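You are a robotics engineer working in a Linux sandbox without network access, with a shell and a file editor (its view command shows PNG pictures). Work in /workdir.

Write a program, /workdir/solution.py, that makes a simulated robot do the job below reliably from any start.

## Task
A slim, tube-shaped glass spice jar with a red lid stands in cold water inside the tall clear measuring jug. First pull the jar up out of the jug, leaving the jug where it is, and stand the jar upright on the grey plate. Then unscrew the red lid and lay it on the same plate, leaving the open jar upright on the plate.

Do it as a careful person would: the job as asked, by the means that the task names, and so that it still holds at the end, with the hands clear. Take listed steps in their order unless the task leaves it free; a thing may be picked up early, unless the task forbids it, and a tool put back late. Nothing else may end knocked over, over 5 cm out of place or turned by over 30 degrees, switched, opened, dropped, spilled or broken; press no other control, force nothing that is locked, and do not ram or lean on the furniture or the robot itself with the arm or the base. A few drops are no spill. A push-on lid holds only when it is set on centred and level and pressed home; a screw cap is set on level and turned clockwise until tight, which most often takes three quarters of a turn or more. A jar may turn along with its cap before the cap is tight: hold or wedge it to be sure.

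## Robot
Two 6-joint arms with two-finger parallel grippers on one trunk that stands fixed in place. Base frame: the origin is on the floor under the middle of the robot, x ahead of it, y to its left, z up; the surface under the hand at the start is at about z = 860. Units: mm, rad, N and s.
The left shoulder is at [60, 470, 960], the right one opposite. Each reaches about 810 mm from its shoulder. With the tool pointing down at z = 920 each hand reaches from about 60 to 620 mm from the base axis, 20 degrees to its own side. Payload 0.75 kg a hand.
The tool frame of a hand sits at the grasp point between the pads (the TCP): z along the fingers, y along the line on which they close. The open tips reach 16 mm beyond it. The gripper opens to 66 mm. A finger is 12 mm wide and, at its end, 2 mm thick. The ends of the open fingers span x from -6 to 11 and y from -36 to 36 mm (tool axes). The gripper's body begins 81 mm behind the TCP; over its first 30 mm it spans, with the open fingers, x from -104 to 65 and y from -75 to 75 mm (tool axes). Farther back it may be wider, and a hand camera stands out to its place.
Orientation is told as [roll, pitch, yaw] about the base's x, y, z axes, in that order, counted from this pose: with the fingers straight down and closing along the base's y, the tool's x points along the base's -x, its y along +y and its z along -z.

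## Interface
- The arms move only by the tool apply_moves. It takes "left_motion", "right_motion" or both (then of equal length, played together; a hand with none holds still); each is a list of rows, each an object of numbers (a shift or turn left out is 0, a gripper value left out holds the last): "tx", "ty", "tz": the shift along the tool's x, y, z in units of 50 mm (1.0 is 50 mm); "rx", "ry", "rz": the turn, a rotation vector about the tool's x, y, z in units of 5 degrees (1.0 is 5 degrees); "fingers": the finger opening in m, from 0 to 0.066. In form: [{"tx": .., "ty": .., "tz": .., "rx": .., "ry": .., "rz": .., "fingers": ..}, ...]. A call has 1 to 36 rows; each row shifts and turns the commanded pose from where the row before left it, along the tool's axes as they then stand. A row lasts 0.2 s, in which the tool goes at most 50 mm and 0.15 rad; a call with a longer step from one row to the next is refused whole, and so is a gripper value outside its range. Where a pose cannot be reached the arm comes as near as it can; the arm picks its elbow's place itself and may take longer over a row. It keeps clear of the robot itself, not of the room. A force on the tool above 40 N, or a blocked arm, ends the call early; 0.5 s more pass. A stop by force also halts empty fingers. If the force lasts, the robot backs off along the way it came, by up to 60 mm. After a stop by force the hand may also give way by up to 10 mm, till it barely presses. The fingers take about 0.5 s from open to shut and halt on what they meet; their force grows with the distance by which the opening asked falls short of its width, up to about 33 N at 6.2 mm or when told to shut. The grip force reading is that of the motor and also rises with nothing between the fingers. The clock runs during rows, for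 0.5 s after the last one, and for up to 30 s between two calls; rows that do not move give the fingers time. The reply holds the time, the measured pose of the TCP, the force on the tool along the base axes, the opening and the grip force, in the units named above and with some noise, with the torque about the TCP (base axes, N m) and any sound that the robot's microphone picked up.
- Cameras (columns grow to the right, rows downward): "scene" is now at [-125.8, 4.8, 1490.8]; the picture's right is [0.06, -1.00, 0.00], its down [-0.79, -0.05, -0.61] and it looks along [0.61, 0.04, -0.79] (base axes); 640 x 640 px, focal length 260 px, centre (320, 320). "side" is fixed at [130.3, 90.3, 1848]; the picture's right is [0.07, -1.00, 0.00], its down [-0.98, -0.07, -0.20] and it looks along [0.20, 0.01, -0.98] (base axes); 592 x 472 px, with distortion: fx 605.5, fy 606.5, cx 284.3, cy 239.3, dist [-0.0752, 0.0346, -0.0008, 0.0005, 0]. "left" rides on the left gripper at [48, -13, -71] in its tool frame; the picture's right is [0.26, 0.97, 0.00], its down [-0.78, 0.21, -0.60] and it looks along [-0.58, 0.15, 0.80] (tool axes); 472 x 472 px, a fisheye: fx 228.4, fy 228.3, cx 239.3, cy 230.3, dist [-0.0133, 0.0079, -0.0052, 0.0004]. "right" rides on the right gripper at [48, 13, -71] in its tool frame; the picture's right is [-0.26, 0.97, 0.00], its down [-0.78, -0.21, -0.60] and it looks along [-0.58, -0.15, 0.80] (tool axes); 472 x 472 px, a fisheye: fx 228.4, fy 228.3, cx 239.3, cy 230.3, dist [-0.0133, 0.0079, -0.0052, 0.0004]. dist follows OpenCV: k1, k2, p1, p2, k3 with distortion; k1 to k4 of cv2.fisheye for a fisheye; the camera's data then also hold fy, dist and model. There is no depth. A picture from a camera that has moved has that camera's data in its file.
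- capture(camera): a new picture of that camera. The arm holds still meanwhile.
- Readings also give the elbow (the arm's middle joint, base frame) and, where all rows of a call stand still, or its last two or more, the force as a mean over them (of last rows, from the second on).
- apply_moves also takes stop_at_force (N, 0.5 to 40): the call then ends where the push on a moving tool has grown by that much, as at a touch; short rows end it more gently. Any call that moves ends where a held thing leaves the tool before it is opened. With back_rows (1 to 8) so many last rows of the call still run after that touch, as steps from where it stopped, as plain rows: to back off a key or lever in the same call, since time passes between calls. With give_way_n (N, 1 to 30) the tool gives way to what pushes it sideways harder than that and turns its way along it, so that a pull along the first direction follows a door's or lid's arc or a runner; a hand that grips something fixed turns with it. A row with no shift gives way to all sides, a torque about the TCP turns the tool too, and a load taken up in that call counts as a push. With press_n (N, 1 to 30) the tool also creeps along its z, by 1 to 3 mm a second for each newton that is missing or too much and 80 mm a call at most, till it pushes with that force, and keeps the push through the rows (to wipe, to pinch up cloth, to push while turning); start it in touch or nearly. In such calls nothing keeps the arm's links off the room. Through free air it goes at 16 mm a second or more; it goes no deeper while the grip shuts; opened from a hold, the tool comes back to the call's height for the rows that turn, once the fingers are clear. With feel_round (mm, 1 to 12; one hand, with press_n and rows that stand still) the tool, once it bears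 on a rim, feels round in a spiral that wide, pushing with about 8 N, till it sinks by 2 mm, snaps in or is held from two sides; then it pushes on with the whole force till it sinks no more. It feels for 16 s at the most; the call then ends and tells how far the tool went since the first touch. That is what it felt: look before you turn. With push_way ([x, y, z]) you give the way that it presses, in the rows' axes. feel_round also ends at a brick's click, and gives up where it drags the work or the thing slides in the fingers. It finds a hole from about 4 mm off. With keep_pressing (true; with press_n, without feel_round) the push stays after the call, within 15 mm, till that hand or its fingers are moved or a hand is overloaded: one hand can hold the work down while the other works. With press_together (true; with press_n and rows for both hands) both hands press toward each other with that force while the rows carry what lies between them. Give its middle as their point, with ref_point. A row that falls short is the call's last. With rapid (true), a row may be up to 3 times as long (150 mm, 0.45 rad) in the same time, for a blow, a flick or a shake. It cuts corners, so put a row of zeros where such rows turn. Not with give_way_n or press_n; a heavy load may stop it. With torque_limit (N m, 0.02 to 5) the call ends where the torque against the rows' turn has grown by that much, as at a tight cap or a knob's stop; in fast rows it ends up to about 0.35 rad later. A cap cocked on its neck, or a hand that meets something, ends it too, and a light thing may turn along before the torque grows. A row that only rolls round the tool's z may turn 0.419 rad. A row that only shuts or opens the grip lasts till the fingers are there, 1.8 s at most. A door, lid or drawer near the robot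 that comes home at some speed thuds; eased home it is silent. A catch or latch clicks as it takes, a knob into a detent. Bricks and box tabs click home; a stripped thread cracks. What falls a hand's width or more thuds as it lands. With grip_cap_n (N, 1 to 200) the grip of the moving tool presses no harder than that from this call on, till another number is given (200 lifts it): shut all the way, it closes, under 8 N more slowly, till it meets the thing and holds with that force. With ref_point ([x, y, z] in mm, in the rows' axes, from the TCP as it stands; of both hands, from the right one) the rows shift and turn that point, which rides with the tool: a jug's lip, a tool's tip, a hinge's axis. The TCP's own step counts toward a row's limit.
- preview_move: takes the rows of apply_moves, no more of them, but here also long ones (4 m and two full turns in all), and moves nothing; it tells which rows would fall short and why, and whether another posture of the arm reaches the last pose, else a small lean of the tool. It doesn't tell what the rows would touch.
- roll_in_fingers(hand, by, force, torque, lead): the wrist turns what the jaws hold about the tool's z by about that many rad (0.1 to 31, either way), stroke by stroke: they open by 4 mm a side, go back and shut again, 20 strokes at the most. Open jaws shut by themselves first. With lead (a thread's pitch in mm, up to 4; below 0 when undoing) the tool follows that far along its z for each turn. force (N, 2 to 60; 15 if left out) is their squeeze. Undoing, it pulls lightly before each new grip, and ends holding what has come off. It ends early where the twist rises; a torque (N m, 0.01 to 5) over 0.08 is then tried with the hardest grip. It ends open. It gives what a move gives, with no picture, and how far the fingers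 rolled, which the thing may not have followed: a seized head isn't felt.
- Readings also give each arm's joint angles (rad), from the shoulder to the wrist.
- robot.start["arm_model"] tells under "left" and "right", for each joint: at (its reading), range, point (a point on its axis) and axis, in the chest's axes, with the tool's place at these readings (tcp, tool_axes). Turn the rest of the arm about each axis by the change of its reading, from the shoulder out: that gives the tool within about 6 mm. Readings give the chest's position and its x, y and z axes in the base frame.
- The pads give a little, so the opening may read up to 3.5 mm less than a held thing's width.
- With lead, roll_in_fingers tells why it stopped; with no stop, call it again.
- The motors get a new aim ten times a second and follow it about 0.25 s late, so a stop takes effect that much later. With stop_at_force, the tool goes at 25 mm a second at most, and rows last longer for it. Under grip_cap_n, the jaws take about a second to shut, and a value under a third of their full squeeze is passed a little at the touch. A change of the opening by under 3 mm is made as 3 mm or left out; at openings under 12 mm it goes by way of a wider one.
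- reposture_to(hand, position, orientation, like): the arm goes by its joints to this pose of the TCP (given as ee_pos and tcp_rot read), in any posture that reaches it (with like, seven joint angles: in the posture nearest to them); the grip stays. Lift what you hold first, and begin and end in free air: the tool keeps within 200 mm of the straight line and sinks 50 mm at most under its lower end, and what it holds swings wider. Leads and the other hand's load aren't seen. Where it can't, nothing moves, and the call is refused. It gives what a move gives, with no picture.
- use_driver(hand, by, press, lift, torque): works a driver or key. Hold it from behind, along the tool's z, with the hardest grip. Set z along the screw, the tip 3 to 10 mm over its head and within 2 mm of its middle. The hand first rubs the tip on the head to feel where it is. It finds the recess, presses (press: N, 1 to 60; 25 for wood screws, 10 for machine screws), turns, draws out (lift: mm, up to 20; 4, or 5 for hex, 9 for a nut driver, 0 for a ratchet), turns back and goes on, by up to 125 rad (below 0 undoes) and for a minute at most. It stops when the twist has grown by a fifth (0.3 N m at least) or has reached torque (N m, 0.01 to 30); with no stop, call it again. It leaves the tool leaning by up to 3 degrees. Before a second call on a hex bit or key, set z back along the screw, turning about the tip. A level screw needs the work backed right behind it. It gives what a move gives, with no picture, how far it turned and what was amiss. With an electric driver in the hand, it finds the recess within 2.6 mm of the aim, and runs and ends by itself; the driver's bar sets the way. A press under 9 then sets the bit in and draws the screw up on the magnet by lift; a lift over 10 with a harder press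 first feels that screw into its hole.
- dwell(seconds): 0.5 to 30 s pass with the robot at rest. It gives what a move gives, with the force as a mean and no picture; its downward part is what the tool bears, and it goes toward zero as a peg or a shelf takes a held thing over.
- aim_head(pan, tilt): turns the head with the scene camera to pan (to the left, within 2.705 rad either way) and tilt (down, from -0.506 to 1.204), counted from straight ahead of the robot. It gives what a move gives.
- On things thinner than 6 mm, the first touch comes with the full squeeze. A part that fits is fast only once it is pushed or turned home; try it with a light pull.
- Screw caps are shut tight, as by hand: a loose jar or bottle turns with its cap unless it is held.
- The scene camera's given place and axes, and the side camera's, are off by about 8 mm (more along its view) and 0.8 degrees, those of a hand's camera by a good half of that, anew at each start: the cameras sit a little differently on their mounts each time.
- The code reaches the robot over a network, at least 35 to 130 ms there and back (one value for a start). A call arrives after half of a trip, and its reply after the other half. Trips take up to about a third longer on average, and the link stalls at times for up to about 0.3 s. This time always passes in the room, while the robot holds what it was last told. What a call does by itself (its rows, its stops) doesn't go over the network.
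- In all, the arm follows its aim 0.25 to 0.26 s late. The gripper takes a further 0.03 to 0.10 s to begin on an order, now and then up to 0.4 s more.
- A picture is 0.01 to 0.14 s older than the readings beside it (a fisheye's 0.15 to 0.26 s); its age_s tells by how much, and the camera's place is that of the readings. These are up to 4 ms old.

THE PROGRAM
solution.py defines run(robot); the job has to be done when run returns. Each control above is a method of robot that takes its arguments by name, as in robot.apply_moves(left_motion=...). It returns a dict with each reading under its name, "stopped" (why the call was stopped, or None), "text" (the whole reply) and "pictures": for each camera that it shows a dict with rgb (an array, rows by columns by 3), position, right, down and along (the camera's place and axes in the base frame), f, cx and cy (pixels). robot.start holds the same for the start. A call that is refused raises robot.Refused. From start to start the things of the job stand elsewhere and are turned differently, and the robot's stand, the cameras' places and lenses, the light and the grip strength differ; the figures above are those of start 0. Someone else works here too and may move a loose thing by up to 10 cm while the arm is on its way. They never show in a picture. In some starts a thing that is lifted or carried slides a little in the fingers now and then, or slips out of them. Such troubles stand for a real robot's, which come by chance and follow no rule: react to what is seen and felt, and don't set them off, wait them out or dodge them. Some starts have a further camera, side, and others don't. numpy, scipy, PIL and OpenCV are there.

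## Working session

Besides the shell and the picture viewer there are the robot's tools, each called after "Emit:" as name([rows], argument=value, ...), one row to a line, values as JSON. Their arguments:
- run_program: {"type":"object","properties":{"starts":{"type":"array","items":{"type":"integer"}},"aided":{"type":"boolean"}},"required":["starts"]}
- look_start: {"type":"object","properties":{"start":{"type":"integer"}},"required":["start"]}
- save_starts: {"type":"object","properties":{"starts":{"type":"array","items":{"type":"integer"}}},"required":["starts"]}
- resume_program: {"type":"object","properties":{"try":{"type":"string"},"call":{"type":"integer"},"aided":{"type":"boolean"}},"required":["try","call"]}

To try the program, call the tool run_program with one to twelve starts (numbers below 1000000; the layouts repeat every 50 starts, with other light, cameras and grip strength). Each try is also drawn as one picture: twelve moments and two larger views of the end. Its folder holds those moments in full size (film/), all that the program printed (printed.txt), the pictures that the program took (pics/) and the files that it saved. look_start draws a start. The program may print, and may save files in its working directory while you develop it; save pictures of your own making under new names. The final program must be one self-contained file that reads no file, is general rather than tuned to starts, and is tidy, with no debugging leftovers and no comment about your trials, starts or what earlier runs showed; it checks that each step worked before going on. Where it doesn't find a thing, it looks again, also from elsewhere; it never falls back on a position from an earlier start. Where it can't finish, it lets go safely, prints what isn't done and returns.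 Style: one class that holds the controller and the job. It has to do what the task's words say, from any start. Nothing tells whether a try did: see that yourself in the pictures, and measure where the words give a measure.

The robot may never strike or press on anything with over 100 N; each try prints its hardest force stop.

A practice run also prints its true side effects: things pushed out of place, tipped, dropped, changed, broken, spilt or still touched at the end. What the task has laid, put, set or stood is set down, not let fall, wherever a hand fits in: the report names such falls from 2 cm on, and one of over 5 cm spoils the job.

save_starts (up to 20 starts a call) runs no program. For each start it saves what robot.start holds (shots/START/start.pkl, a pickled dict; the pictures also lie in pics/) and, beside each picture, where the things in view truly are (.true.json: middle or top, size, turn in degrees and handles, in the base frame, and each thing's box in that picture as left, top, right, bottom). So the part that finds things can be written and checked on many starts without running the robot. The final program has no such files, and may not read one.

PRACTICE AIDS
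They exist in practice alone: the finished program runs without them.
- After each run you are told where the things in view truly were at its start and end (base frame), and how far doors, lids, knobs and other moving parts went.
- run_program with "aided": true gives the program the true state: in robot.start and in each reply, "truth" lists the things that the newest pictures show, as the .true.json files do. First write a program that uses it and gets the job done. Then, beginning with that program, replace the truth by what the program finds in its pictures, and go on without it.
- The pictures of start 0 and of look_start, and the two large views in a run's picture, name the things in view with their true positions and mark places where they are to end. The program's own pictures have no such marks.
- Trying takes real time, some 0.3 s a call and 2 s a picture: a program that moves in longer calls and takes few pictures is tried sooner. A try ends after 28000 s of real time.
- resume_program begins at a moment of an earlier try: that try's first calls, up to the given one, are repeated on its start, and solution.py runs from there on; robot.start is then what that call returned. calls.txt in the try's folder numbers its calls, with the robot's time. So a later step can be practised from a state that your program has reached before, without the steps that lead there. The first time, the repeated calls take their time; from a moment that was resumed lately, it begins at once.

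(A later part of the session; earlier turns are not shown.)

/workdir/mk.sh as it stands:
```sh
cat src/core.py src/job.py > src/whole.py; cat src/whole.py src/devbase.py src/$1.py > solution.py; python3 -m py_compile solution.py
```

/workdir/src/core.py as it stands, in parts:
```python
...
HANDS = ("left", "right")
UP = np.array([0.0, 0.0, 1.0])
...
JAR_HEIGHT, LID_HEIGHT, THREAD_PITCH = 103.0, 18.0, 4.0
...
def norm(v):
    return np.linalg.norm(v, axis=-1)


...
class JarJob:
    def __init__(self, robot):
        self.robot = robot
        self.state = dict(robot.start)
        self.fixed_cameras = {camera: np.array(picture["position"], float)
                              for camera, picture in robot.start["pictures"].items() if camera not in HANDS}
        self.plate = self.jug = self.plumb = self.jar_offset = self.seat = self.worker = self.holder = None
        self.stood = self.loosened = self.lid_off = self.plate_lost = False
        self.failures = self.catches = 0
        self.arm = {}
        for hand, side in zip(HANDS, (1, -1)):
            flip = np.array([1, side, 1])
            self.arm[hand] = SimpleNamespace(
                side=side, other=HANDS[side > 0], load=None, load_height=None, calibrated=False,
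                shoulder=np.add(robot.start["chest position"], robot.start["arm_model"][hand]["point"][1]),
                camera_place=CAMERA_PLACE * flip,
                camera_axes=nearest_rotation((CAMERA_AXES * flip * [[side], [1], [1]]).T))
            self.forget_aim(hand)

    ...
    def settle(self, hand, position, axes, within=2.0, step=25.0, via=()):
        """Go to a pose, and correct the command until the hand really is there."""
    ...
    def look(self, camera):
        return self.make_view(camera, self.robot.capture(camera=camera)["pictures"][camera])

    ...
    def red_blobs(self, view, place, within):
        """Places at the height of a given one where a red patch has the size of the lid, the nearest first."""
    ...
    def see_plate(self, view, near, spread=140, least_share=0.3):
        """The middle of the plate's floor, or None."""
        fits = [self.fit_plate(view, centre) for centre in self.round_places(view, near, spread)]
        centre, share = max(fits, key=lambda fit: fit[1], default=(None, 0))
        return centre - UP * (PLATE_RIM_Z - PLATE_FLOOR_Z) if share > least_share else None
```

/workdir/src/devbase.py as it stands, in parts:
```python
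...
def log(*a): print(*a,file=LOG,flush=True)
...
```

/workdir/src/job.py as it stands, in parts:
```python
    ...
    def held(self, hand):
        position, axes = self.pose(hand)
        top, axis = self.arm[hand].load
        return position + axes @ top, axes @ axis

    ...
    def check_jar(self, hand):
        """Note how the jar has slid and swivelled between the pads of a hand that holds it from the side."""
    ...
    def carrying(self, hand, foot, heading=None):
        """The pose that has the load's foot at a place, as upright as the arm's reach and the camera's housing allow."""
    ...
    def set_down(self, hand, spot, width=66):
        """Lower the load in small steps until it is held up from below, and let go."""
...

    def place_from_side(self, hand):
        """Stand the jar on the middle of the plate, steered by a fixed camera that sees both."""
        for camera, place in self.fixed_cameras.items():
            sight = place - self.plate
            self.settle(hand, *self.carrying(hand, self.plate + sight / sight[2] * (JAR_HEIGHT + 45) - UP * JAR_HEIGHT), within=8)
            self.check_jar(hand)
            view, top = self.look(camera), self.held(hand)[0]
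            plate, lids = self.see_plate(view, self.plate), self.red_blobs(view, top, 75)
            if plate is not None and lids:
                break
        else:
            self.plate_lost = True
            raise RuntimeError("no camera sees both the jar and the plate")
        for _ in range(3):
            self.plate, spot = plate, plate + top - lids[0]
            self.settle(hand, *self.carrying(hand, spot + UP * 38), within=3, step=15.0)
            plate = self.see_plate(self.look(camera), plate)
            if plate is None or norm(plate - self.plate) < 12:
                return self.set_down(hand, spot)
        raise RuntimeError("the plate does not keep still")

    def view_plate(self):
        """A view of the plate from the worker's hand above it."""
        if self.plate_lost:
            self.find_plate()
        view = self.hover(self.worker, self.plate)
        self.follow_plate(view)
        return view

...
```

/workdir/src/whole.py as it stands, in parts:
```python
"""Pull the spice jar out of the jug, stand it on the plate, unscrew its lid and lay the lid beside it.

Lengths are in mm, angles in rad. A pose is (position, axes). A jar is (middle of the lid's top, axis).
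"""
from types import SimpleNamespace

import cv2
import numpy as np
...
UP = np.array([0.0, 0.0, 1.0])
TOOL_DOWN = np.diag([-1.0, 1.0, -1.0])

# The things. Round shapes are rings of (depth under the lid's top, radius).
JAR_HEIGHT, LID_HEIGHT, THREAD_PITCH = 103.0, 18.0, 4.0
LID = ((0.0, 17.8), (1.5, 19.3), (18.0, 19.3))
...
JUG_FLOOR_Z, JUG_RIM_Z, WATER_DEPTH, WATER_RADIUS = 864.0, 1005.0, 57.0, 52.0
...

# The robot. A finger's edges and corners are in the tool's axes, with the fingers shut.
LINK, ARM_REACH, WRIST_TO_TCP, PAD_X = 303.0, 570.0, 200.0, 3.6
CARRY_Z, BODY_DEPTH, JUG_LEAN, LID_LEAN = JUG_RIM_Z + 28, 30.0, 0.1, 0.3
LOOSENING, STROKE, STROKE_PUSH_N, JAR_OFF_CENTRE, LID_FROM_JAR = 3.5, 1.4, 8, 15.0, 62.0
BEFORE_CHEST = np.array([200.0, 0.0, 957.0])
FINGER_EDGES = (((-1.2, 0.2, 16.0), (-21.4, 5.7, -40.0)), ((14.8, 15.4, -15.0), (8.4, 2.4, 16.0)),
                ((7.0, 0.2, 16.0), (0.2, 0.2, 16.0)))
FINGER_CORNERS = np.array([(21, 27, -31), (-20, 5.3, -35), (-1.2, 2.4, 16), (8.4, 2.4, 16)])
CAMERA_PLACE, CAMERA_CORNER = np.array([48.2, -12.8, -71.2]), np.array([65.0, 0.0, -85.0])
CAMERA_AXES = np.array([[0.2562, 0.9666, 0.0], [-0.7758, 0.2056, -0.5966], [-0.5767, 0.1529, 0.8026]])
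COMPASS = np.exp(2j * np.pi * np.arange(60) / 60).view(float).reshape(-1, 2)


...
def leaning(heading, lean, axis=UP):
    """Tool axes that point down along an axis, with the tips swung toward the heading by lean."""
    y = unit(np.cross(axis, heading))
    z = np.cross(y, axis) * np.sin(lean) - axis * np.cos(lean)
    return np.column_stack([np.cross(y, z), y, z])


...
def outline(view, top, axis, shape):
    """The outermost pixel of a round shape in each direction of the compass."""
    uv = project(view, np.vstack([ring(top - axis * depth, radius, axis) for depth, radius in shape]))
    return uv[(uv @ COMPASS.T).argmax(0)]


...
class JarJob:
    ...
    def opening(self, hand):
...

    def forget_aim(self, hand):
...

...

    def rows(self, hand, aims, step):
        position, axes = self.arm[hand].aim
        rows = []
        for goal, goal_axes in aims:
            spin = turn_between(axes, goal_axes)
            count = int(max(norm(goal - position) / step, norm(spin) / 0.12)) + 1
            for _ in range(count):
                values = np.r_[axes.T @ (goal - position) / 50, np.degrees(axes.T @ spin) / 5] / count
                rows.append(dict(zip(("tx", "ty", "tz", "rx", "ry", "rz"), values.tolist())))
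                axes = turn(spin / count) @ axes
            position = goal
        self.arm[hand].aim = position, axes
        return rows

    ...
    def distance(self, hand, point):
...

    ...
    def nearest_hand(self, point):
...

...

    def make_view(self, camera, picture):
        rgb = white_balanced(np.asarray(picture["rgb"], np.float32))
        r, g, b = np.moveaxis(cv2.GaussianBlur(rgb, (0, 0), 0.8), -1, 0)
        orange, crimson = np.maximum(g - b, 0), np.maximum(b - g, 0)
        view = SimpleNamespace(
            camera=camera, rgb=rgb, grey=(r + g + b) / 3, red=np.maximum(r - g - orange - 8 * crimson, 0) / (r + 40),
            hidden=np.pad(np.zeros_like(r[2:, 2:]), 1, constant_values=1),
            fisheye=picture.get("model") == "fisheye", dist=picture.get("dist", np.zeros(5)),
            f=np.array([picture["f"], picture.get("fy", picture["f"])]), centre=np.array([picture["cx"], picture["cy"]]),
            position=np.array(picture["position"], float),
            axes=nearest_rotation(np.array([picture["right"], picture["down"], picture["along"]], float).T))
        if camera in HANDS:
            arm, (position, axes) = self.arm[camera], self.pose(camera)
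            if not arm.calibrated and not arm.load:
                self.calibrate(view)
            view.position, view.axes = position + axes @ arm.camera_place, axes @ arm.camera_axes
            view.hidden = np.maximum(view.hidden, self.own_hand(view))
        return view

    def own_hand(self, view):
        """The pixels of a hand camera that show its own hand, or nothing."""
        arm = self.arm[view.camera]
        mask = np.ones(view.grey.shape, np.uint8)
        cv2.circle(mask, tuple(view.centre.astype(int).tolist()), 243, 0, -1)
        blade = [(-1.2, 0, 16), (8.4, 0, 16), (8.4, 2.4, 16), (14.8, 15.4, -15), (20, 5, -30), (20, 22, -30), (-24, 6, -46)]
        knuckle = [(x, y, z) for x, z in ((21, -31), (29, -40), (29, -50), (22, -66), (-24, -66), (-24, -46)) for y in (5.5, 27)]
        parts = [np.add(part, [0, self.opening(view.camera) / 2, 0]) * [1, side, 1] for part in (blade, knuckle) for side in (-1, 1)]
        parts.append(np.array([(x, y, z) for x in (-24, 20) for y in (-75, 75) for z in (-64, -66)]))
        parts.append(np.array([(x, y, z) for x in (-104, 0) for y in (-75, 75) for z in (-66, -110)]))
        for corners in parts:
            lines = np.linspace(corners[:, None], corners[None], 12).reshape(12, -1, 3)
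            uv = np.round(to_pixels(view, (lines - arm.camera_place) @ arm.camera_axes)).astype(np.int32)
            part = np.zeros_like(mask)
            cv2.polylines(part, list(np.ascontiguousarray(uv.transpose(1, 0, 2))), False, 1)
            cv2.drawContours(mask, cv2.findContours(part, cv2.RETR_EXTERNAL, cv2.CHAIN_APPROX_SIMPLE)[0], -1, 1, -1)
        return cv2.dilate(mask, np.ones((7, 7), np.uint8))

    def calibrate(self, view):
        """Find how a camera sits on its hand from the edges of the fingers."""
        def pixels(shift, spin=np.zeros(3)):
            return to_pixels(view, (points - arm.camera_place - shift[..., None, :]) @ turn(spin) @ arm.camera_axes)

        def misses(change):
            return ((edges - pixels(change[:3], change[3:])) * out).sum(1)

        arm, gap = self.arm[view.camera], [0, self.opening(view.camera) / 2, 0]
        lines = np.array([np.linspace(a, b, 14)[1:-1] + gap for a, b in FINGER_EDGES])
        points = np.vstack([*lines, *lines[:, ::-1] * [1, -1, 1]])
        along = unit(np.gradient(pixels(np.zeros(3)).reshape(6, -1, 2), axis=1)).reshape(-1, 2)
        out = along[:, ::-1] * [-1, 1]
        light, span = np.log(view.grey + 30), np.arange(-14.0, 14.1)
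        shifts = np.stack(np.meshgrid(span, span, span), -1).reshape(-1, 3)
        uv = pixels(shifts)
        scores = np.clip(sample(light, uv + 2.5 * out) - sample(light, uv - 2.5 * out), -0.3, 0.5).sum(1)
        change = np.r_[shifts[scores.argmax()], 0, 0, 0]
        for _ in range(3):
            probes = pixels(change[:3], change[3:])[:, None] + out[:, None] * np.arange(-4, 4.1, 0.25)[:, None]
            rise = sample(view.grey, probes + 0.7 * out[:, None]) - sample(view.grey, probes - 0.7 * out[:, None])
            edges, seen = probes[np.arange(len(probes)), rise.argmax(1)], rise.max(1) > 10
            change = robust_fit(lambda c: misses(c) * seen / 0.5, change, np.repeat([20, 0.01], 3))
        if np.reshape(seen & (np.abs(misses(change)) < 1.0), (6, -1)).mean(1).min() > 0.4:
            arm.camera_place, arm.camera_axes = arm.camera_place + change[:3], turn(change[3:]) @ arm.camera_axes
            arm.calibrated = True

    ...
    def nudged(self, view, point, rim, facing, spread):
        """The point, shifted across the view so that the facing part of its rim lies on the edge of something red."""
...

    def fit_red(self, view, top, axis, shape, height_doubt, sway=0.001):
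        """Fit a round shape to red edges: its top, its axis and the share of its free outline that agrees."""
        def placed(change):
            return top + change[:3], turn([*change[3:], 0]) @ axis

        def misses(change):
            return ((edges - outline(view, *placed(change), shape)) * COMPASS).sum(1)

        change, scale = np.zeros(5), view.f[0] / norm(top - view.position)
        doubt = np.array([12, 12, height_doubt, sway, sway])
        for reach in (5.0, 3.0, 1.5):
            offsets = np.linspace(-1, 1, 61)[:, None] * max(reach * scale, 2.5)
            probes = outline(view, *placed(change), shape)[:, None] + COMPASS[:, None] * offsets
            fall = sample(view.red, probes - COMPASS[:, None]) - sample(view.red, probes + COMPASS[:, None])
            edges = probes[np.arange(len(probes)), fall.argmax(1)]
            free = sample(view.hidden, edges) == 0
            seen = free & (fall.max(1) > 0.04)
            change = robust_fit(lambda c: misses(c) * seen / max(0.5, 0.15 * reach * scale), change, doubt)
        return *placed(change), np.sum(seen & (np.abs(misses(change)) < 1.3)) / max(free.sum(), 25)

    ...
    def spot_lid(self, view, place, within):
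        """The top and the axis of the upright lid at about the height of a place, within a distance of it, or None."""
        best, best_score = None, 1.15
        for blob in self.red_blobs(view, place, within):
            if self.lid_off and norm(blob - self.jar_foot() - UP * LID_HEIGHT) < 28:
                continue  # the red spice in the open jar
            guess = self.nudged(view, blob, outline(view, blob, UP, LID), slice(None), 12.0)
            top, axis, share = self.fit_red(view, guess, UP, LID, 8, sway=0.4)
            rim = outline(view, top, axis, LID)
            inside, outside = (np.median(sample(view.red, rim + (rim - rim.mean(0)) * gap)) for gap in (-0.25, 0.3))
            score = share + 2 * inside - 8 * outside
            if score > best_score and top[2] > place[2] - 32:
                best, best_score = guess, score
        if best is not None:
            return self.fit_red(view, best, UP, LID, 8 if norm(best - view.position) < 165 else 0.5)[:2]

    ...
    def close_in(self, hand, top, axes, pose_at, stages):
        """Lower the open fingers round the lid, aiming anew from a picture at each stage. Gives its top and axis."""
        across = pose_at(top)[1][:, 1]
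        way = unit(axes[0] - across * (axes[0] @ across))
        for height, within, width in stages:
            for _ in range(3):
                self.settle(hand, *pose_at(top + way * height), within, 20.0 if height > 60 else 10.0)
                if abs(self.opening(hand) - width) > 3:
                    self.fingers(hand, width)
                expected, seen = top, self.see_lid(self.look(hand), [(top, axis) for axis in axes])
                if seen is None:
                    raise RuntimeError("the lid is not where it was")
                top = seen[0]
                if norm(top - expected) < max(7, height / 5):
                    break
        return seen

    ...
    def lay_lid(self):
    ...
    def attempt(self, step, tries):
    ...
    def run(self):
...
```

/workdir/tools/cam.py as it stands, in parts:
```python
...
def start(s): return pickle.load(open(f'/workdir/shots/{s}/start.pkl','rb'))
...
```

```bash
cd /workdir && python3 - <<'E'
s=open('src/job.py').read()
def rep(a,b):
    global s
    assert s.count(a)==1,(s.count(a),a)
    s=s.replace(a,b)
a=s.index('    def place_from_side(self'); b=s.index('    def view_plate(')
s=s[:a]+'''    def place_from_side(self, hand):
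        """Stand the jar on the middle of the plate, steered by the head's camera, from which the hand hides part of it."""
        sight, height = self.head - self.plate, JAR_HEIGHT + 45 + 10 * self.failures
        self.settle(hand, *self.carrying(hand, self.plate + sight / sight[2] * height - UP * JAR_HEIGHT), within=8)
        self.check_jar(hand)
        view, top = self.look("scene"), self.held(hand)[0]
        lids, plate = self.red_blobs(view, top, 75), self.see_plate(view, self.plate, least_share=0.45)
        if not lids:
            raise RuntimeError("the head's camera does not see the jar")
        for _ in range(3):
            self.plate = self.plate if plate is None else plate
            spot = self.plate + top - lids[0]
            self.settle(hand, *self.carrying(hand, spot + UP * 38), within=3, step=15.0)
            plate = self.see_plate(self.look("scene"), self.plate, least_share=0.4)
            if plate is None or norm(plate - self.plate) < 30:
                return self.set_down(hand, spot)
        raise RuntimeError("the plate does not keep still")

'''+s[b:]
open('src/job.py','w').write(s)
s=open('src/core.py').read()
rep('''        self.fixed_cameras = {camera: np.array(picture["position"], float)
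                              for camera, picture in robot.start["pictures"].items() if camera not in HANDS}
''','''        self.fixed_cameras = sorted(camera for camera in robot.start["pictures"] if camera not in HANDS)
        self.head = np.array(robot.start["pictures"]["scene"]["position"], float)
''')
open('src/core.py','w').write(s)
E
sh mk.sh full
python3 - <<'E'
import glob,re,collections
C=collections.Counter(); n=0; multi=[]
for f in sorted(glob.glob('/workdir/runs/0*/log.txt')):
    k=int(f.split('/')[-2][:3])
    if k not in (30,33,34,35,37,40,41,45,46,47,54,55,72): continue
    L=open(f).read()
    if 'resumed' in L: continue
    n+=1; ev=[]
    for l in L.split('\n'):
        if l.startswith('UNFINISHED'):
            m=re.match(r"UNFINISHED (\w+) \w+\(['\"](.*?)['\"]\) (.*)",l)
            if m:
                chain=[w for w in m.group(3).split(' < ') if w not in('play','move','settle','f','ease_to')]
                e=('slip' if 'left the tool' in m.group(2) or 'lost its load' in m.group(2) else m.group(2)[:40],'<'.join(chain[:3])); C[e]+=1; ev.append(e)
    if sum(e[0]=='slip' for e in ev)>1: multi.append((f,ev))
print(n)
for e,c in C.most_common(): print(c,e)
for m in multi: print(m)
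E
```

```text
124
13 ('slip', 'lift<pick_up<hold_jar')
13 ("the lid is not seen over the plate's flo", 'inspect<jar_on_plate<hold_jar')
12 ('slip', 'lift<pull_out<fetch_jar')
11 ('right hand out of reach, approached as f', 'loosen_lid')
7 ('the jar is not found', 'fetch_jar<stand_jar<unscrew')
7 ('the lid is not where it was', 'close_in<loosen_lid')
7 ('right hand out of reach, approached as f', 'fingers<let_go<let_go')
6 ('left hand out of reach, approached as fa', 'fingers<let_go<let_go')
5 ('the lid is not where it was', 'close_in<pick_up<fetch_jar')
5 ('the jar is not found', 'fetch_jar<stand_jar')
5 ('left hand out of reach, approached as fa', 'carry<place_from_side<stand_jar')
5 ('the jar comes along with its lid', 'unscrew')
5 ('slip', 'loosen_lid<unscrew')
4 ('slip', 'lift<pull_out<stand_jar')
4 ('left hand out of reach, approached as fa', 'grip_body<pick_up_fallen<fetch_jar')
4 ('the lid is not where it was', 'close_in<take_back<put_down')
3 ('the lid is not found', 'find_lid<hold_jar<unscrew')
3 ('left hand out of reach, approached as fa', 'loosen_lid')
3 ('the jar is not seen in the jug', 'look_into_jug<pull_out<fetch_jar')
2 ('left hand out of reach, approached as fa', 'place_from_above<stand_jar')
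2 ('slip', 'lift<pick_up_fallen<fetch_jar')
2 ('the plate is not where it was', 'follow_plate<place_from_above<return_jar')
2 ('slip', 'loosen_lid')
1 ('slip', 'swing<turn_upright<stand_jar')
1 ('no camera sees both the jar and the plat', 'place_from_side<stand_jar')
1 ('slip', 'rise<rise<withdraw')
1 ('left hand out of reach, approached as fa', 'set_down<set_down<place_from_above')
1 ('the lid is not where it was', 'close_in<loosen_lid<unscrew')
1 ('the plate does not keep still', 'place_from_side<stand_jar')
('/workdir/runs/030_start10133/log.txt', [('slip', 'lift<pull_out<stand_jar'), ('slip', 'lift<pick_up<hold_jar')])
('/workdir/runs/030_start12237/log.txt', [('slip', 'lift<pull_out<stand_jar'), ('slip', 'lift<pull_out<stand_jar'), ('slip', 'lift<pick_up<hold_jar'), ('the lid is not found', 'find_lid<hold_jar<unscrew'), ('the lid is not found', 'find_lid<hold_jar<unscrew'), ('the lid is not found', 'find_lid<hold_jar<unscrew')])
('/workdir/runs/040_start70012/log.txt', [('slip', 'lift<pull_out<fetch_jar'), ('slip', 'lift<pull_out<fetch_jar'), ('slip', 'lift<pick_up<hold_jar')])
('/workdir/runs/045_start100002/log.txt', [('slip', 'lift<pick_up<hold_jar'), ("the lid is not seen over the plate's flo", 'inspect<jar_on_plate<hold_jar'), ('the jar comes along with its lid', 'unscrew'), ('the jar comes along with its lid', 'unscrew'), ('slip', 'loosen_lid<unscrew'), ('slip', 'loosen_lid<unscrew'), ('slip', 'loosen_lid<unscrew'), ('slip', 'loosen_lid<unscrew'), ('the lid is not where it was', 'close_in<take_back<put_down'), ('the lid is not where it was', 'close_in<take_back<put_down')])
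('/workdir/runs/046_start100002/log.txt', [('slip', 'lift<pull_out<fetch_jar'), ('slip', 'loosen_lid'), ('the lid is not where it was', 'close_in<loosen_lid'), ('the lid is not where it was', 'close_in<loosen_lid'), ('the lid is not where it was', 'close_in<loosen_lid'), ('the lid is not where it was', 'close_in<loosen_lid'), ('the lid is not where it was', 'close_in<loosen_lid')])
('/workdir/runs/047_start100021/log.txt', [('slip', 'lift<pull_out<fetch_jar'), ('slip', 'lift<pull_out<fetch_jar')])
('/workdir/runs/054_start110910/log.txt', [('slip', 'lift<pick_up<hold_jar'), ("the lid is not seen over the plate's flo", 'inspect<jar_on_plate<hold_jar'), ('slip', 'lift<pick_up_fallen<fetch_jar'), ('slip', 'lift<pick_up<hold_jar')])
```

```bash
cd /workdir && grep -l "place_from_side < stand_jar" runs/0[3-7]*/log.txt | while read f; do echo $f; grep -h "UNFIN" $f | cut -c1-170 | uniq -c; done; echo; for f in $(grep -l "left the tool" runs/0{37,40,41,45,46,47,54,55,72}_*/log.txt); do echo "$f"; grep -A12 "UNFIN.*left the tool" $f | grep "look #\|UNFIN" | awk '/UNFIN/{print "   " $NF, $(NF-2), $(NF-4), $(NF-6); c=0; next} c==0{print "      ",$0; c=1}' | cut -c1-150; done
```

```text
runs/034_start2117/log.txt
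      1 UNFINISHED stand_jar Unfinished('no camera sees both the jar and the plate') place_from_side < stand_jar < f
      1 UNFINISHED stand_jar Unfinished('stopped in row 10 (right hand): the held thing left the tool; the commanded pose is now the measured one') play < play < move < move < ri
      2 UNFINISHED stand_jar Unfinished('the jar is not found') fetch_jar < stand_jar < f
runs/034_start2122/log.txt
      1 UNFINISHED stand_jar Unfinished('left hand out of reach, approached as far as the arm can') play < play < settle < settle < carry < place_from_side < stand_jar < f
      1 UNFINISHED stand_jar Unfinished('left hand out of reach, approached as far as the arm can') play < play < settle < settle < place_from_above < stand_jar < f
      1 UNFINISHED stand_jar Unfinished('left hand out of reach, approached as far as the arm can') play < play < move < move < set_down < set_down < place_from_above < stand_jar
      1 UNFINISHED stand_jar Unfinished('left hand out of reach, approached as far as the arm can') play < play < settle < settle < place_from_above < stand_jar < f
runs/035_start2201/log.txt
      4 UNFINISHED stand_jar Unfinished('left hand out of reach, approached as far as the arm can') play < play < settle < settle < carry < place_from_side < stand_jar < f
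runs/036_start2317/log.txt
      1 UNFINISHED stand_jar Unfinished('the plate does not keep still') place_from_side < stand_jar < f
runs/042_start90815/log.txt
      1 UNFINISHED stand_jar Unfinished('stopped in row 10 (left hand): the held thing left the tool; the commanded pose is now the measured one') play < play < settle < settle <
      5 UNFINISHED stand_jar Unfinished('test') place_from_side < stand_jar < f
runs/072_start130936/log.txt
      1 UNFINISHED stand_jar RuntimeError('the plate does not keep still') place_from_side < stand_jar < f

runs/037_start3808/log.txt
   f stand_jar fetch_jar pull_out
         look #7 scene lid [414  60 958] t0 y-82 | jar [414  60 914] t0 y-82
runs/040_start70012/log.txt
   f stand_jar fetch_jar pull_out
         look #8 scene lid [428 101 958] t0 y-94 | jar [428 101 914] t0 y-94
   f stand_jar fetch_jar pull_out
         look #16 scene lid [423 102 958] t0 y-97 | jar [423 102 914] t0 y-97
   f unscrew hold_jar pick_up
         look #36 right lid [ 467 -136  961] t0 y-45 | jar [ 467 -136  916] t0 y-45
runs/041_start82234/log.txt
   f unscrew hold_jar pick_up
         look #19 right lid [ 436 -146  961] t0 y168 | jar [ 436 -146  916] t0 y168
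runs/041_start82335/log.txt
   f stand_jar fetch_jar pull_out
         look #8 scene lid [393 104 958] t0 y-88 | jar [393 104 914] t0 y-88
runs/045_start100002/log.txt
   f loosen_lid hold_jar pick_up
         look #19 left lid [456 -95 898] t83 y171 | jar [462 -51 892] t83 y171
   f loosen_lid hold_jar jar_on_plate
         look #20 scene lid [456 -95 898] t83 y171 | jar [462 -51 892] t83 y171
   f unscrew loosen_lid move
         look #89 left lid [ 214   64 1038] t22 y-39 | jar [206  48 993] t22 y52
   f unscrew loosen_lid move
         look #91 left lid [ 227   52 1028] t33 y3 | jar [214  30 988] t33 y106
   f unscrew loosen_lid move
         look #94 left lid [ 240   47 1018] t41 y46 | jar [224  21 982] t41 y143
   f unscrew loosen_lid move
         look #97 left lid [ 253   30 1015] t32 y36 | jar [236  11 975] t32 y147
   f put_down take_back close_in
runs/045_start100017/log.txt
   f unscrew loosen_lid move
         look #75 right lid [ 199  -42 1039] t11 y145 | jar [199 -51 993] t11 y-124
   f unscrew loosen_lid close_in
runs/045_start100021/log.txt
   f unscrew loosen_lid hold_jar
         look #43 right lid [ 341 -218  886] t90 y-180 | jar [ 272 -222  892] t84 y-91
   f unscrew loosen_lid hold_jar
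         look #44 scene lid [ 341 -218  886] t90 y-180 | jar [ 272 -222  892] t84 y-91
runs/046_start100002/log.txt
   f stand_jar fetch_jar pull_out
         look #8 scene rel 0 lid [487 214 958] t0 y-90 | jar [487 214 914] t0 y-90
   f loosen_lid move move
         look #35 left rel 0 lid [ 197   88 1031] t20 y107 | jar [194  73 989] t20 y107
runs/046_start100021/log.txt
   f stand_jar fetch_jar pull_out
         look #8 scene rel 0 lid [388  82 958] t0 y-90 | jar [388  82 914] t0 y-90
runs/046_start100026/log.txt
   f loosen_lid move move
         look #24 left rel 0 lid [ 199   88 1037] t34 y150 | jar [ 194   64 1000] t34 y150
runs/047_start100002/log.txt
   f loosen_lid hold_jar pick_up
         look #19 left rel 0 lid [461  16 961] t0 y179 | jar [461  16 916] t0 y179
runs/047_start100021/log.txt
   f stand_jar fetch_jar pull_out
         look #8 scene rel 0 lid [402  95 958] t0 y-91 | jar [402  95 914] t0 y-91
   f stand_jar fetch_jar pull_out
         look #17 scene rel 0 lid [393 104 958] t0 y-84 | jar [393 104 914] t0 y-84
runs/054_start110101/log.txt
   f loosen_lid hold_jar pick_up
         look #19 right rel 0 lid [401 -60 961] t0 y-173 | jar [401 -60 916] t0 y-173
runs/054_start110506/log.txt
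   f stand_jar fetch_jar pull_out
         look #8 scene rel 0 lid [466 126 958] t0 y-80 | jar [466 126 914] t0 y-80
runs/054_start110910/log.txt
   f loosen_lid hold_jar pick_up
         look #20 right rel 0 lid [339 -89 899] t83 y-141 | jar [ 372 -118  893] t83 y-141
   f loosen_lid hold_jar jar_on_plate
         look #21 scene rel 0 lid [339 -89 899] t83 y-141 | jar [ 372 -118  893] t83 y-141
   f loosen_lid stand_jar fetch_jar
         look #26 scene rel 0 lid [ 307 -125  900] t82 y45 | jar [ 339 -156  894] t82 y45
   f loosen_lid hold_jar pick_up
         look #39 right rel 0 lid [ 418 -156  961] t0 y-33 | jar [ 418 -156  916] t0 y-33
runs/054_start111139/log.txt
   f stand_jar fetch_jar pull_out
         look #8 scene rel 0 lid [436  51 958] t0 y-94 | jar [436  51 914] t0 y-94
runs/055_start120012/log.txt
   f stand_jar fetch_jar pull_out
         look #8 scene rel 0 lid [426 100 958] t0 y-93 | jar [426 100 914] t0 y-93
runs/055_start120923/log.txt
   f loosen_lid hold_jar pick_up
         look #19 right rel 0 lid [ 389 -151  961] t0 y178 | jar [ 389 -151  916] t0 y178
runs/072_start131037/log.txt
   f stand_jar fetch_jar pull_out
         look #8 scene rel 0 lid [347 148 958] t0 y-88 | jar [347 148 914] t0 y-88
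```

```bash
cd /workdir && awk 'length>120{print FILENAME":"FNR": "length": "$0}' src/core.py src/job.py; python3 -m pyflakes src/whole.py 2>&1 | head; sed -n '/# ---- The job/,$p' src/job.py | sed -n 95,290p
```

```text
src/core.py:211: 121:             trouble = reply["stopped"] or "tx" in rows[0] and next((key for key in reply if "out of reach" in key), None)
src/core.py:226: 125:         for point, spin in ((wrist, -0.01 * hinge), (elbow, fold * hinge), (shoulder, -lift * hinge), (shoulder, 0.01 * UP)):
src/core.py:347: 121:             f=np.array([picture["f"], picture.get("fy", picture["f"])]), centre=np.array([picture["cx"], picture["cy"]]),
src/core.py:363: 124:         blade = [(-1.2, 0, 16), (8.4, 0, 16), (8.4, 2.4, 16), (14.8, 15.4, -15), (20, 5, -30), (20, 22, -30), (-24, 6, -46)]
src/core.py:364: 129:         knuckle = [(x, y, z) for x, z in ((21, -31), (29, -40), (29, -50), (22, -66), (-24, -66), (-24, -46)) for y in (5.5, 27)]
src/core.py:365: 133:         parts = [np.add(part, [0, self.opening(view.camera) / 2, 0]) * [1, side, 1] for part in (blade, knuckle) for side in (-1, 1)]
src/core.py:415: 121:         found = [top for top in found if norm(top - place) < within and self.distance(self.nearest_hand(top), top) < 720]
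src/core.py:451: 122:         fits = [self.fit_red(view, self.nudged(view, top, outline(view, top, axis, LID), slice(None), 12.0), axis, LID, 8)
src/job.py:123: 121:         """The pose that has the load's foot at a place, as upright as the arm's reach and the camera's housing allow."""
src/job.py:205: 121:         return min((leaning(heading, lean, self.plumb) for heading in headings for lean in (0, 0.1, 0.2, 0.3)), key=cost)
src/job.py:244: 122:         """Take the lying jar by its middle, with the tips toward its foot and the hand away from the jug, and lift it."""
src/job.py:330: 123:         """Stand the jar on the middle of the plate, steered by the head's camera, from which the hand hides part of it."""
src/job.py:588: 123:         """Find out what each hand still holds, let go of a lid that is on its jar, and take empty hands out of the way."""
python3.13: No module named pyflakes
        self.let_go(holder)
        self.back_off(holder)
        self.lift(worker)
        self.withdraw(holder)
        self.check_lid(worker)

    def jar_spot(self):
        """The jar's last place lies beyond the plate's middle, which leaves the near side to the lid."""
        return self.plate + self.outward(self.worker, self.plate) * JAR_OFF_CENTRE

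    def return_jar(self):
        """Get the jar to its last place on the plate. Gives its top."""
        hand = self.worker
        if self.arm[self.holder].load:
            self.take_back()
        for _ in range(3):
            if self.arm[hand].load:
                self.find_plate_anew(hand)
                self.place_from_above(hand, self.jar_spot)
                self.rise(hand)
            top = self.jar_on_plate()
            if norm((top - self.jar_spot())[:2]) < 16:
                return top
            self.pick_up_jar(hand, top)
        raise RuntimeError("the jar does not stay where it is set down")

    def grip_lid(self, top, axes, turn_to_come):
        """Grip the lid of the standing jar, rolled back by half of the turn to come. Gives the lid's top."""
        def pose_at(top):
            heading = turn(UP * -turn_to_come / 2) @ self.outward(hand, top)
            return self.reaching(hand, top - UP * 7, leaning(heading, lean), (PAD_X, 0, 9))

        hand = self.worker
        for lean in np.arange(LID_LEAN, 0.8, 0.02):
            if pose_at(top + UP * 10)[1][2, 2] < 0.001 - np.cos(lean):
                break
        stages = [(65, 5, 56), (20, 2, 56)] if self.pose(hand)[0][2] > top[2] + 40 else [(20, 2, 56)]
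        top, _ = self.close_in(hand, top, axes, pose_at, stages)
        self.ease_to(hand, *pose_at(top))
        self.grip(hand, top, UP, LID_HEIGHT)
        self.jar_offset = at_height(top - self.plate, 0)
        return top

    def turn_lid(self, top, strokes):
        """Turn the loose lid round its axis, stroke by stroke. A light push keeps the jar from turning along."""
        hand = self.worker
        for stroke in strokes:
            if self.arm[hand].load:
                self.let_go(hand, 56)
            top = self.grip_lid(top, [UP], stroke)
            (position, axes), spoke = self.arm[hand].aim, self.pose(hand)[0] - top
            spins = [turn(UP * angle) for angle in np.linspace(0, stroke, 15)]
            rows = self.rows(hand, [(position - spoke + spin @ spoke, spin @ axes) for spin in spins], 10.0)
            self.play(hand, rows, press_n=STROKE_PUSH_N, push_way=(-axes[2]).tolist())
            self.forget_aim(hand)

    def under_lid(self, hand, spread=0):
        """The detail in the pixels that show the jar's wall while it is on the held lid, at shifts within a spread."""
        view, (top, axis) = self.look(hand), self.held(hand)
        facing = np.argsort(norm(ring(top, 20, axis) - view.position))[:24]
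        uv = project(view, np.vstack([ring(top - axis * depth, 20, axis)[facing] for depth in range(30, 96, 2)]))
        span, light = np.arange(-spread, spread + 1), np.log(view.grey + 30)
        shifts = np.stack(np.meshgrid(span, span), -1).reshape(-1, 1, 2)
        return sample(light - cv2.GaussianBlur(light, (0, 0), 4), uv + shifts)

    def lift_lid(self):
        """Lift the lid straight off the neck and draw it aside. Gives whether the jar has stayed behind."""
        hand = self.worker
        before, (position, axes) = self.under_lid(hand), self.pose(hand)
        for height in range(25, 86, 10):
            self.move(hand, [self.reaching(hand, position + UP * height, axes, np.zeros(3))], 4.0)
            if self.pose(hand)[0][2] > position[2] + 28:
                break
        else:
            raise RuntimeError("the hand does not rise")
        self.move(hand, [(position + UP * (height + 10) - self.outward(hand, position) * 65, axes)], 8.0)
        return np.corrcoef(before, self.under_lid(hand, 6))[0, 1:].max() < 0.5

    def unscrew(self):
        """Turn the loosened lid off the standing jar."""
        if not self.lid_off:
            if not self.stood:
                self.stand_jar()
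            if not self.loosened:
                self.loosen_lid()
            self.turn_lid(self.return_jar(), [-STROKE / 2] * bool(self.catches) + [STROKE] * 3)
            self.lid_off = True
        if self.arm[self.worker].load and not self.lift_lid():
            neck = self.jar_foot() + UP * (JAR_HEIGHT - LID_HEIGHT)
            self.carry(self.worker, neck + UP * 38, within=3)
            self.set_down(self.worker, neck)
            self.catches += 1
            self.lid_off, self.loosened = False, self.catches % 2 == 1
            raise RuntimeError("the jar comes along with its lid")

    def jar_foot(self):
        return self.plate + self.jar_offset

    def lid_spot(self):
        return self.jar_foot() - self.outward(self.worker, self.plate) * LID_FROM_JAR

    def fetch_lid(self):
        """Take up the lid that has slipped: off the jar's neck, where it may sit askew, or from where it lies."""
        hand, view = self.worker, self.view_plate()
        seen = self.spot_lid(view, self.jar_foot() + UP * JAR_HEIGHT, 25)
        if seen:
            top, axis, _ = self.fit_red(view, *seen, LID, 4, sway=0.4)
            self.grip_lid(top, [UP, axis], 0)
            self.unscrew()
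        else:
            top, axes = self.find_lid()
            self.pick_up(hand, top, -3, LID_HEIGHT, lambda point: self.reaching(hand, point, axes))

    def lay_lid(self):
        if not self.lid_off:
            self.unscrew()
        if not self.arm[self.worker].load:
            self.fetch_lid()
        hand = self.worker
        self.check_lid(hand)
        self.find_plate_anew(hand)
        self.place_from_above(hand, self.lid_spot, 50)
        self.rise(hand)
        self.lid_over_plate(LID_HEIGHT, 70)

    def leave_open_jar(self):
        if not self.sees_mouth(self.view_plate(), self.jar_foot() + UP * JAR_HEIGHT):
            raise RuntimeError("the open jar is not seen standing on the plate")
        self.withdraw(self.worker)

    def clear_hands(self):
        """Find out what each hand still holds, let go of a lid that is on its jar, and take empty hands out of the way."""
        self.call("dwell", seconds=1.0)
        for hand in sorted(HANDS, key=self.sideways):
            arm = self.arm[hand]
            if not self.gripping(hand) or arm.load_height == LID_HEIGHT and not self.lid_off:
                arm.load = None
            if not arm.load:
                if self.state[hand + "_gripper_force"] > 2:
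                    self.fingers(hand, np.clip(self.opening(hand) + 8, 46, 66))
                self.withdraw(hand)
                self.fingers(hand, 66)

    def put_down(self):
        """Set down whatever is still held: on the plate, or back into the jug if the plate was never reached."""
        if self.seat and self.arm[self.holder].load:
            self.let_go(self.worker)
            self.take_back()
        for hand in HANDS:
            if self.arm[hand].load:
                spot = self.lid_spot() if self.lid_off else self.plate
                if not self.sideways(hand):
                    spot = spot if self.worker else self.jug
                    self.lift(hand)
                    self.carry(hand, at_height(spot, CARRY_Z))
                self.carry(hand, spot + UP * 38, within=3)
                self.set_down(hand, spot, 53)
                self.withdraw(hand)

    def attempt(self, step, tries):
        for failures in range(tries):
            self.failures = failures
            try:
                step()
                return True
            except (RuntimeError, ValueError, self.robot.Refused) as trouble:
                print(f"Trouble in {step.__name__}: {trouble}")
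                if step != self.clear_hands:
                    self.attempt(self.clear_hands, 2)
        return False

    def run(self):
        steps = {"pull the jar out and stand it on the plate": self.stand_jar,
                 "loosen the lid": self.loosen_lid,
                 "unscrew the lid": self.unscrew,
                 "lay the lid on the plate": self.lay_lid,
                 "leave the open jar upright on the plate": self.leave_open_jar}
        for hand in HANDS:
            self.make_view(hand, self.robot.start["pictures"][hand])
        self.attempt(self.clear_hands, 2)
        for done, step in enumerate(steps.values()):
            if not self.attempt(step, 6):
                print("Not done: " + "; ".join(list(steps)[done:]) + ".")
                if not self.attempt(self.put_down, 2):
                    print("A hand may still hold something: it found no safe place to let go.")
                return
        print("Done: the open jar and its lid are on the plate.")
```

```bash
cd /workdir && python3 - <<'E'
def rep(a,b):
    global s
    assert s.count(a)==1,(s.count(a),a)
    s=s.replace(a,b)
s=open('src/core.py').read()
rep('''"""Pull the spice jar out of the jug, stand it on the plate, unscrew its lid and lay the lid beside it.

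Lengths are in mm, angles in rad. A pose is (position, axes). A jar is (middle of the lid's top, axis).
"""''','''"""Pull the spice jar out of the jug, stand it on the plate, unscrew its lid and lay the lid beside it.

The hand nearest to the plate is the worker. A tight lid turns the jar along, so the worker loosens it while the
other hand, the holder, has the jar before the chest. The lid comes off once the jar is back on the plate.

Lengths are in mm, angles in rad. A pose is (position, axes). A jar is (middle of the lid's top, axis).
"""''')
rep('''# The robot. A finger's edges and corners are in the tool's axes, with the fingers shut.
LINK, ARM_REACH, WRIST_TO_TCP, PAD_X = 303.0, 570.0, 200.0, 3.6
CARRY_Z, BODY_DEPTH, JUG_LEAN, LID_LEAN = JUG_RIM_Z + 28, 30.0, 0.1, 0.3
LOOSENING, STROKE, STROKE_PUSH_N, JAR_OFF_CENTRE, LID_FROM_JAR = 3.5, 1.4, 8, 15.0, 62.0
BEFORE_CHEST = np.array([200.0, 0.0, 957.0])
''','''# The way of working. The loosening turn is shorter than the thread.
CARRY_Z, BODY_DEPTH, JUG_LEAN, LID_LEAN = JUG_RIM_Z + 28, 30.0, 0.1, 0.3
LOOSENING, STROKE, STROKE_PUSH_N = 3.5, 1.4, 8
JAR_OFF_CENTRE, LID_FROM_JAR = 15.0, 62.0
BEFORE_CHEST = np.array([200.0, 0.0, 957.0])

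# The robot. The parts of a hand are in the tool's axes, with the fingers shut.
LINK, ARM_REACH, WRIST_TO_TCP, PAD_X = 303.0, 570.0, 200.0, 3.6
''')
rep('''CAMERA_PLACE, CAMERA_CORNER =''','''BLADE = [(-1.2, 0, 16), (8.4, 0, 16), (8.4, 2.4, 16), (14.8, 15.4, -15), (20, 5, -30), (20, 22, -30), (-24, 6, -46)]
KNUCKLE = [(x, y, z) for x, z in ((21, -31), (29, -40), (29, -50), (22, -66), (-24, -66), (-24, -46))
           for y in (5.5, 27)]
CAMERA_PLACE, CAMERA_CORNER =''')
rep('''[-0.5767, 0.1529, 0.8026]])
COMPASS = np.exp(2j * np.pi * np.arange(60) / 60).view(float).reshape(-1, 2)
''','''[-0.5767, 0.1529, 0.8026]])
''')
rep('''TOOL_DOWN = np.diag([-1.0, 1.0, -1.0])
''','''TOOL_DOWN = np.diag([-1.0, 1.0, -1.0])
COMPASS = np.exp(2j * np.pi * np.arange(60) / 60).view(float).reshape(-1, 2)
''')
rep('''            trouble = reply["stopped"] or "tx" in rows[0] and next((key for key in reply if "out of reach" in key), None)
            if trouble:
                self.forget_aim(hand)
                raise RuntimeError(trouble)''','''            too_far = "tx" in rows[0] and any("out of reach" in key for key in reply)
            if reply["stopped"] or too_far:
                self.forget_aim(hand)
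                raise RuntimeError(reply["stopped"] or f"the {hand} hand falls short")''')
rep('''        for point, spin in ((wrist, -0.01 * hinge), (elbow, fold * hinge), (shoulder, -lift * hinge), (shoulder, 0.01 * UP)):
''','''        joints = (wrist, -0.01 * hinge), (elbow, fold * hinge), (shoulder, -lift * hinge), (shoulder, 0.01 * UP)
        for point, spin in joints:
''')
rep('''            f=np.array([picture["f"], picture.get("fy", picture["f"])]), centre=np.array([picture["cx"], picture["cy"]]),
            position=np.array(picture["position"], float),
''','''            f=np.array([picture["f"], picture.get("fy", picture["f"])]),
            centre=np.array([picture["cx"], picture["cy"]]), position=np.array(picture["position"], float),
''')
a=s.index('        blade = [(-1.2'); b=s.index('        parts.append(np.array([(x, y, z) for x in (-24, 20)')
s=s[:a]+'''        parts = [np.add(part, gap) * [1, side, 1] for part in (BLADE, KNUCKLE) for side in (-1, 1)]
'''+s[b:]
rep('''        arm = self.arm[view.camera]
        mask = np.ones''','''        arm, gap = self.arm[view.camera], [0, self.opening(view.camera) / 2, 0]
        mask = np.ones''')
rep('''        found = [top for top in found if norm(top - place) < within and self.distance(self.nearest_hand(top), top) < 720]
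        return sorted(found, key=lambda top: norm(top - place))''','''        reachable = [top for top in found if self.distance(self.nearest_hand(top), top) < 720]
        return sorted((top for top in reachable if norm(top - place) < within), key=lambda top: norm(top - place))''')
rep('''        fits = [self.fit_red(view, self.nudged(view, top, outline(view, top, axis, LID), slice(None), 12.0), axis, LID, 8)
                for top, axis in guesses]
''','''        fits = [self.fit_red(view, self.nudged_lid(view, top, axis), axis, LID, 8) for top, axis in guesses]
''')
rep('''self.nudged(view, blob, outline(view, blob, UP, LID), slice(None), 12.0)''','self.nudged_lid(view, blob, UP)')
rep('''    def fit_red(self, view''','''    def nudged_lid(self, view, top, axis):
        return self.nudged(view, top, outline(view, top, axis, LID), slice(None), 12.0)

    def fit_red(self, view''')
rep('''    def make_view(self, camera, picture):
''','''    def make_view(self, camera, picture):
        """A picture with its camera's model, and maps of how red each pixel is and of what the hand hides."""
''')
rep('''    def rows(self, hand, aims, step):
''','''    def rows(self, hand, aims, step):
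        """The rows that take the command through a list of poses, in steps of a given length at most."""
''')
open('src/core.py','w').write(s)
s=open('src/job.py').read()
rep('''"""The pose that has the load's foot at a place, as upright as the arm's reach and the camera's housing allow."""''','''"""The pose with the load's foot at a place, as upright as the arm's reach and the camera's housing allow."""''')
rep('''        return min((leaning(heading, lean, self.plumb) for heading in headings for lean in (0, 0.1, 0.2, 0.3)), key=cost)''','''        tools = [leaning(heading, lean, self.plumb) for heading in headings for lean in (0, 0.1, 0.2, 0.3)]
        return min(tools, key=cost)''')
rep('''"""Take the lying jar by its middle, with the tips toward its foot and the hand away from the jug, and lift it."""''','''"""Lift the lying jar by its middle, with the tips toward its foot and the hand away from the jug."""''')
rep('''"""Stand the jar on the middle of the plate, steered by the head's camera, from which the hand hides part of it."""''','''"""Stand the jar on the middle of the plate, steered by the head's camera, which sees both."""''')
rep('''"""Find out what each hand still holds, let go of a lid that is on its jar, and take empty hands out of the way."""''','''"""Find out what each hand still holds, let go of a lid that is on its jar, and withdraw the empty hands."""''')
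rep('''        """Lower the open fingers round the lid, aiming anew from a picture at each stage. Gives its top and axis."""
''','''        """Lower the open fingers round the lid, aiming anew from a picture at each stage. Gives its top and axis.

        A stage is (height over the lid, tolerance, opening). The axes are guesses at the lid's axis.
        """
''')
rep('''        """Turn the loosened lid off the standing jar."""
''','''        """Turn the loosened lid off the standing jar. A lid that has caught on the thread is first eased back."""
''')
rep('''    def lay_lid(self):
''','''    def lay_lid(self):
        """Lay the lid on the plate, between the jar and the worker's shoulder."""
''')
rep('''    def attempt(self, step, tries):
''','''    def attempt(self, step, tries):
        """Try a step until it works, clearing the hands after each failure. Gives whether it has worked."""
''')
open('src/job.py','w').write(s)
E
cat > mkfinal.sh <<'E'
cat src/core.py src/job.py > src/whole.py; (cat src/whole.py; printf '\n\ndef run(robot):\n    JarJob(robot).run()\n') > solution.py; python3 -m py_compile solution.py
E
sh mkfinal.sh; awk 'length>120{print FILENAME":"FNR": "length": "$0}' solution.py; python3 - <<'E'
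import re,ast
s=open('/workdir/solution.py').read(); t=ast.parse(s)
names=[n.name for n in ast.walk(t) if isinstance(n,ast.FunctionDef)]+[x.id for n in t.body if isinstance(n,ast.Assign) for x in ast.walk(n.targets[0]) if isinstance(x,ast.Name)]
print([n for n in names if len(re.findall(r'\b'+n+r'\b',s))<2], len(s.split('\n')))
E
sh mk.sh full
```

```text
['__init__'] 1243
```

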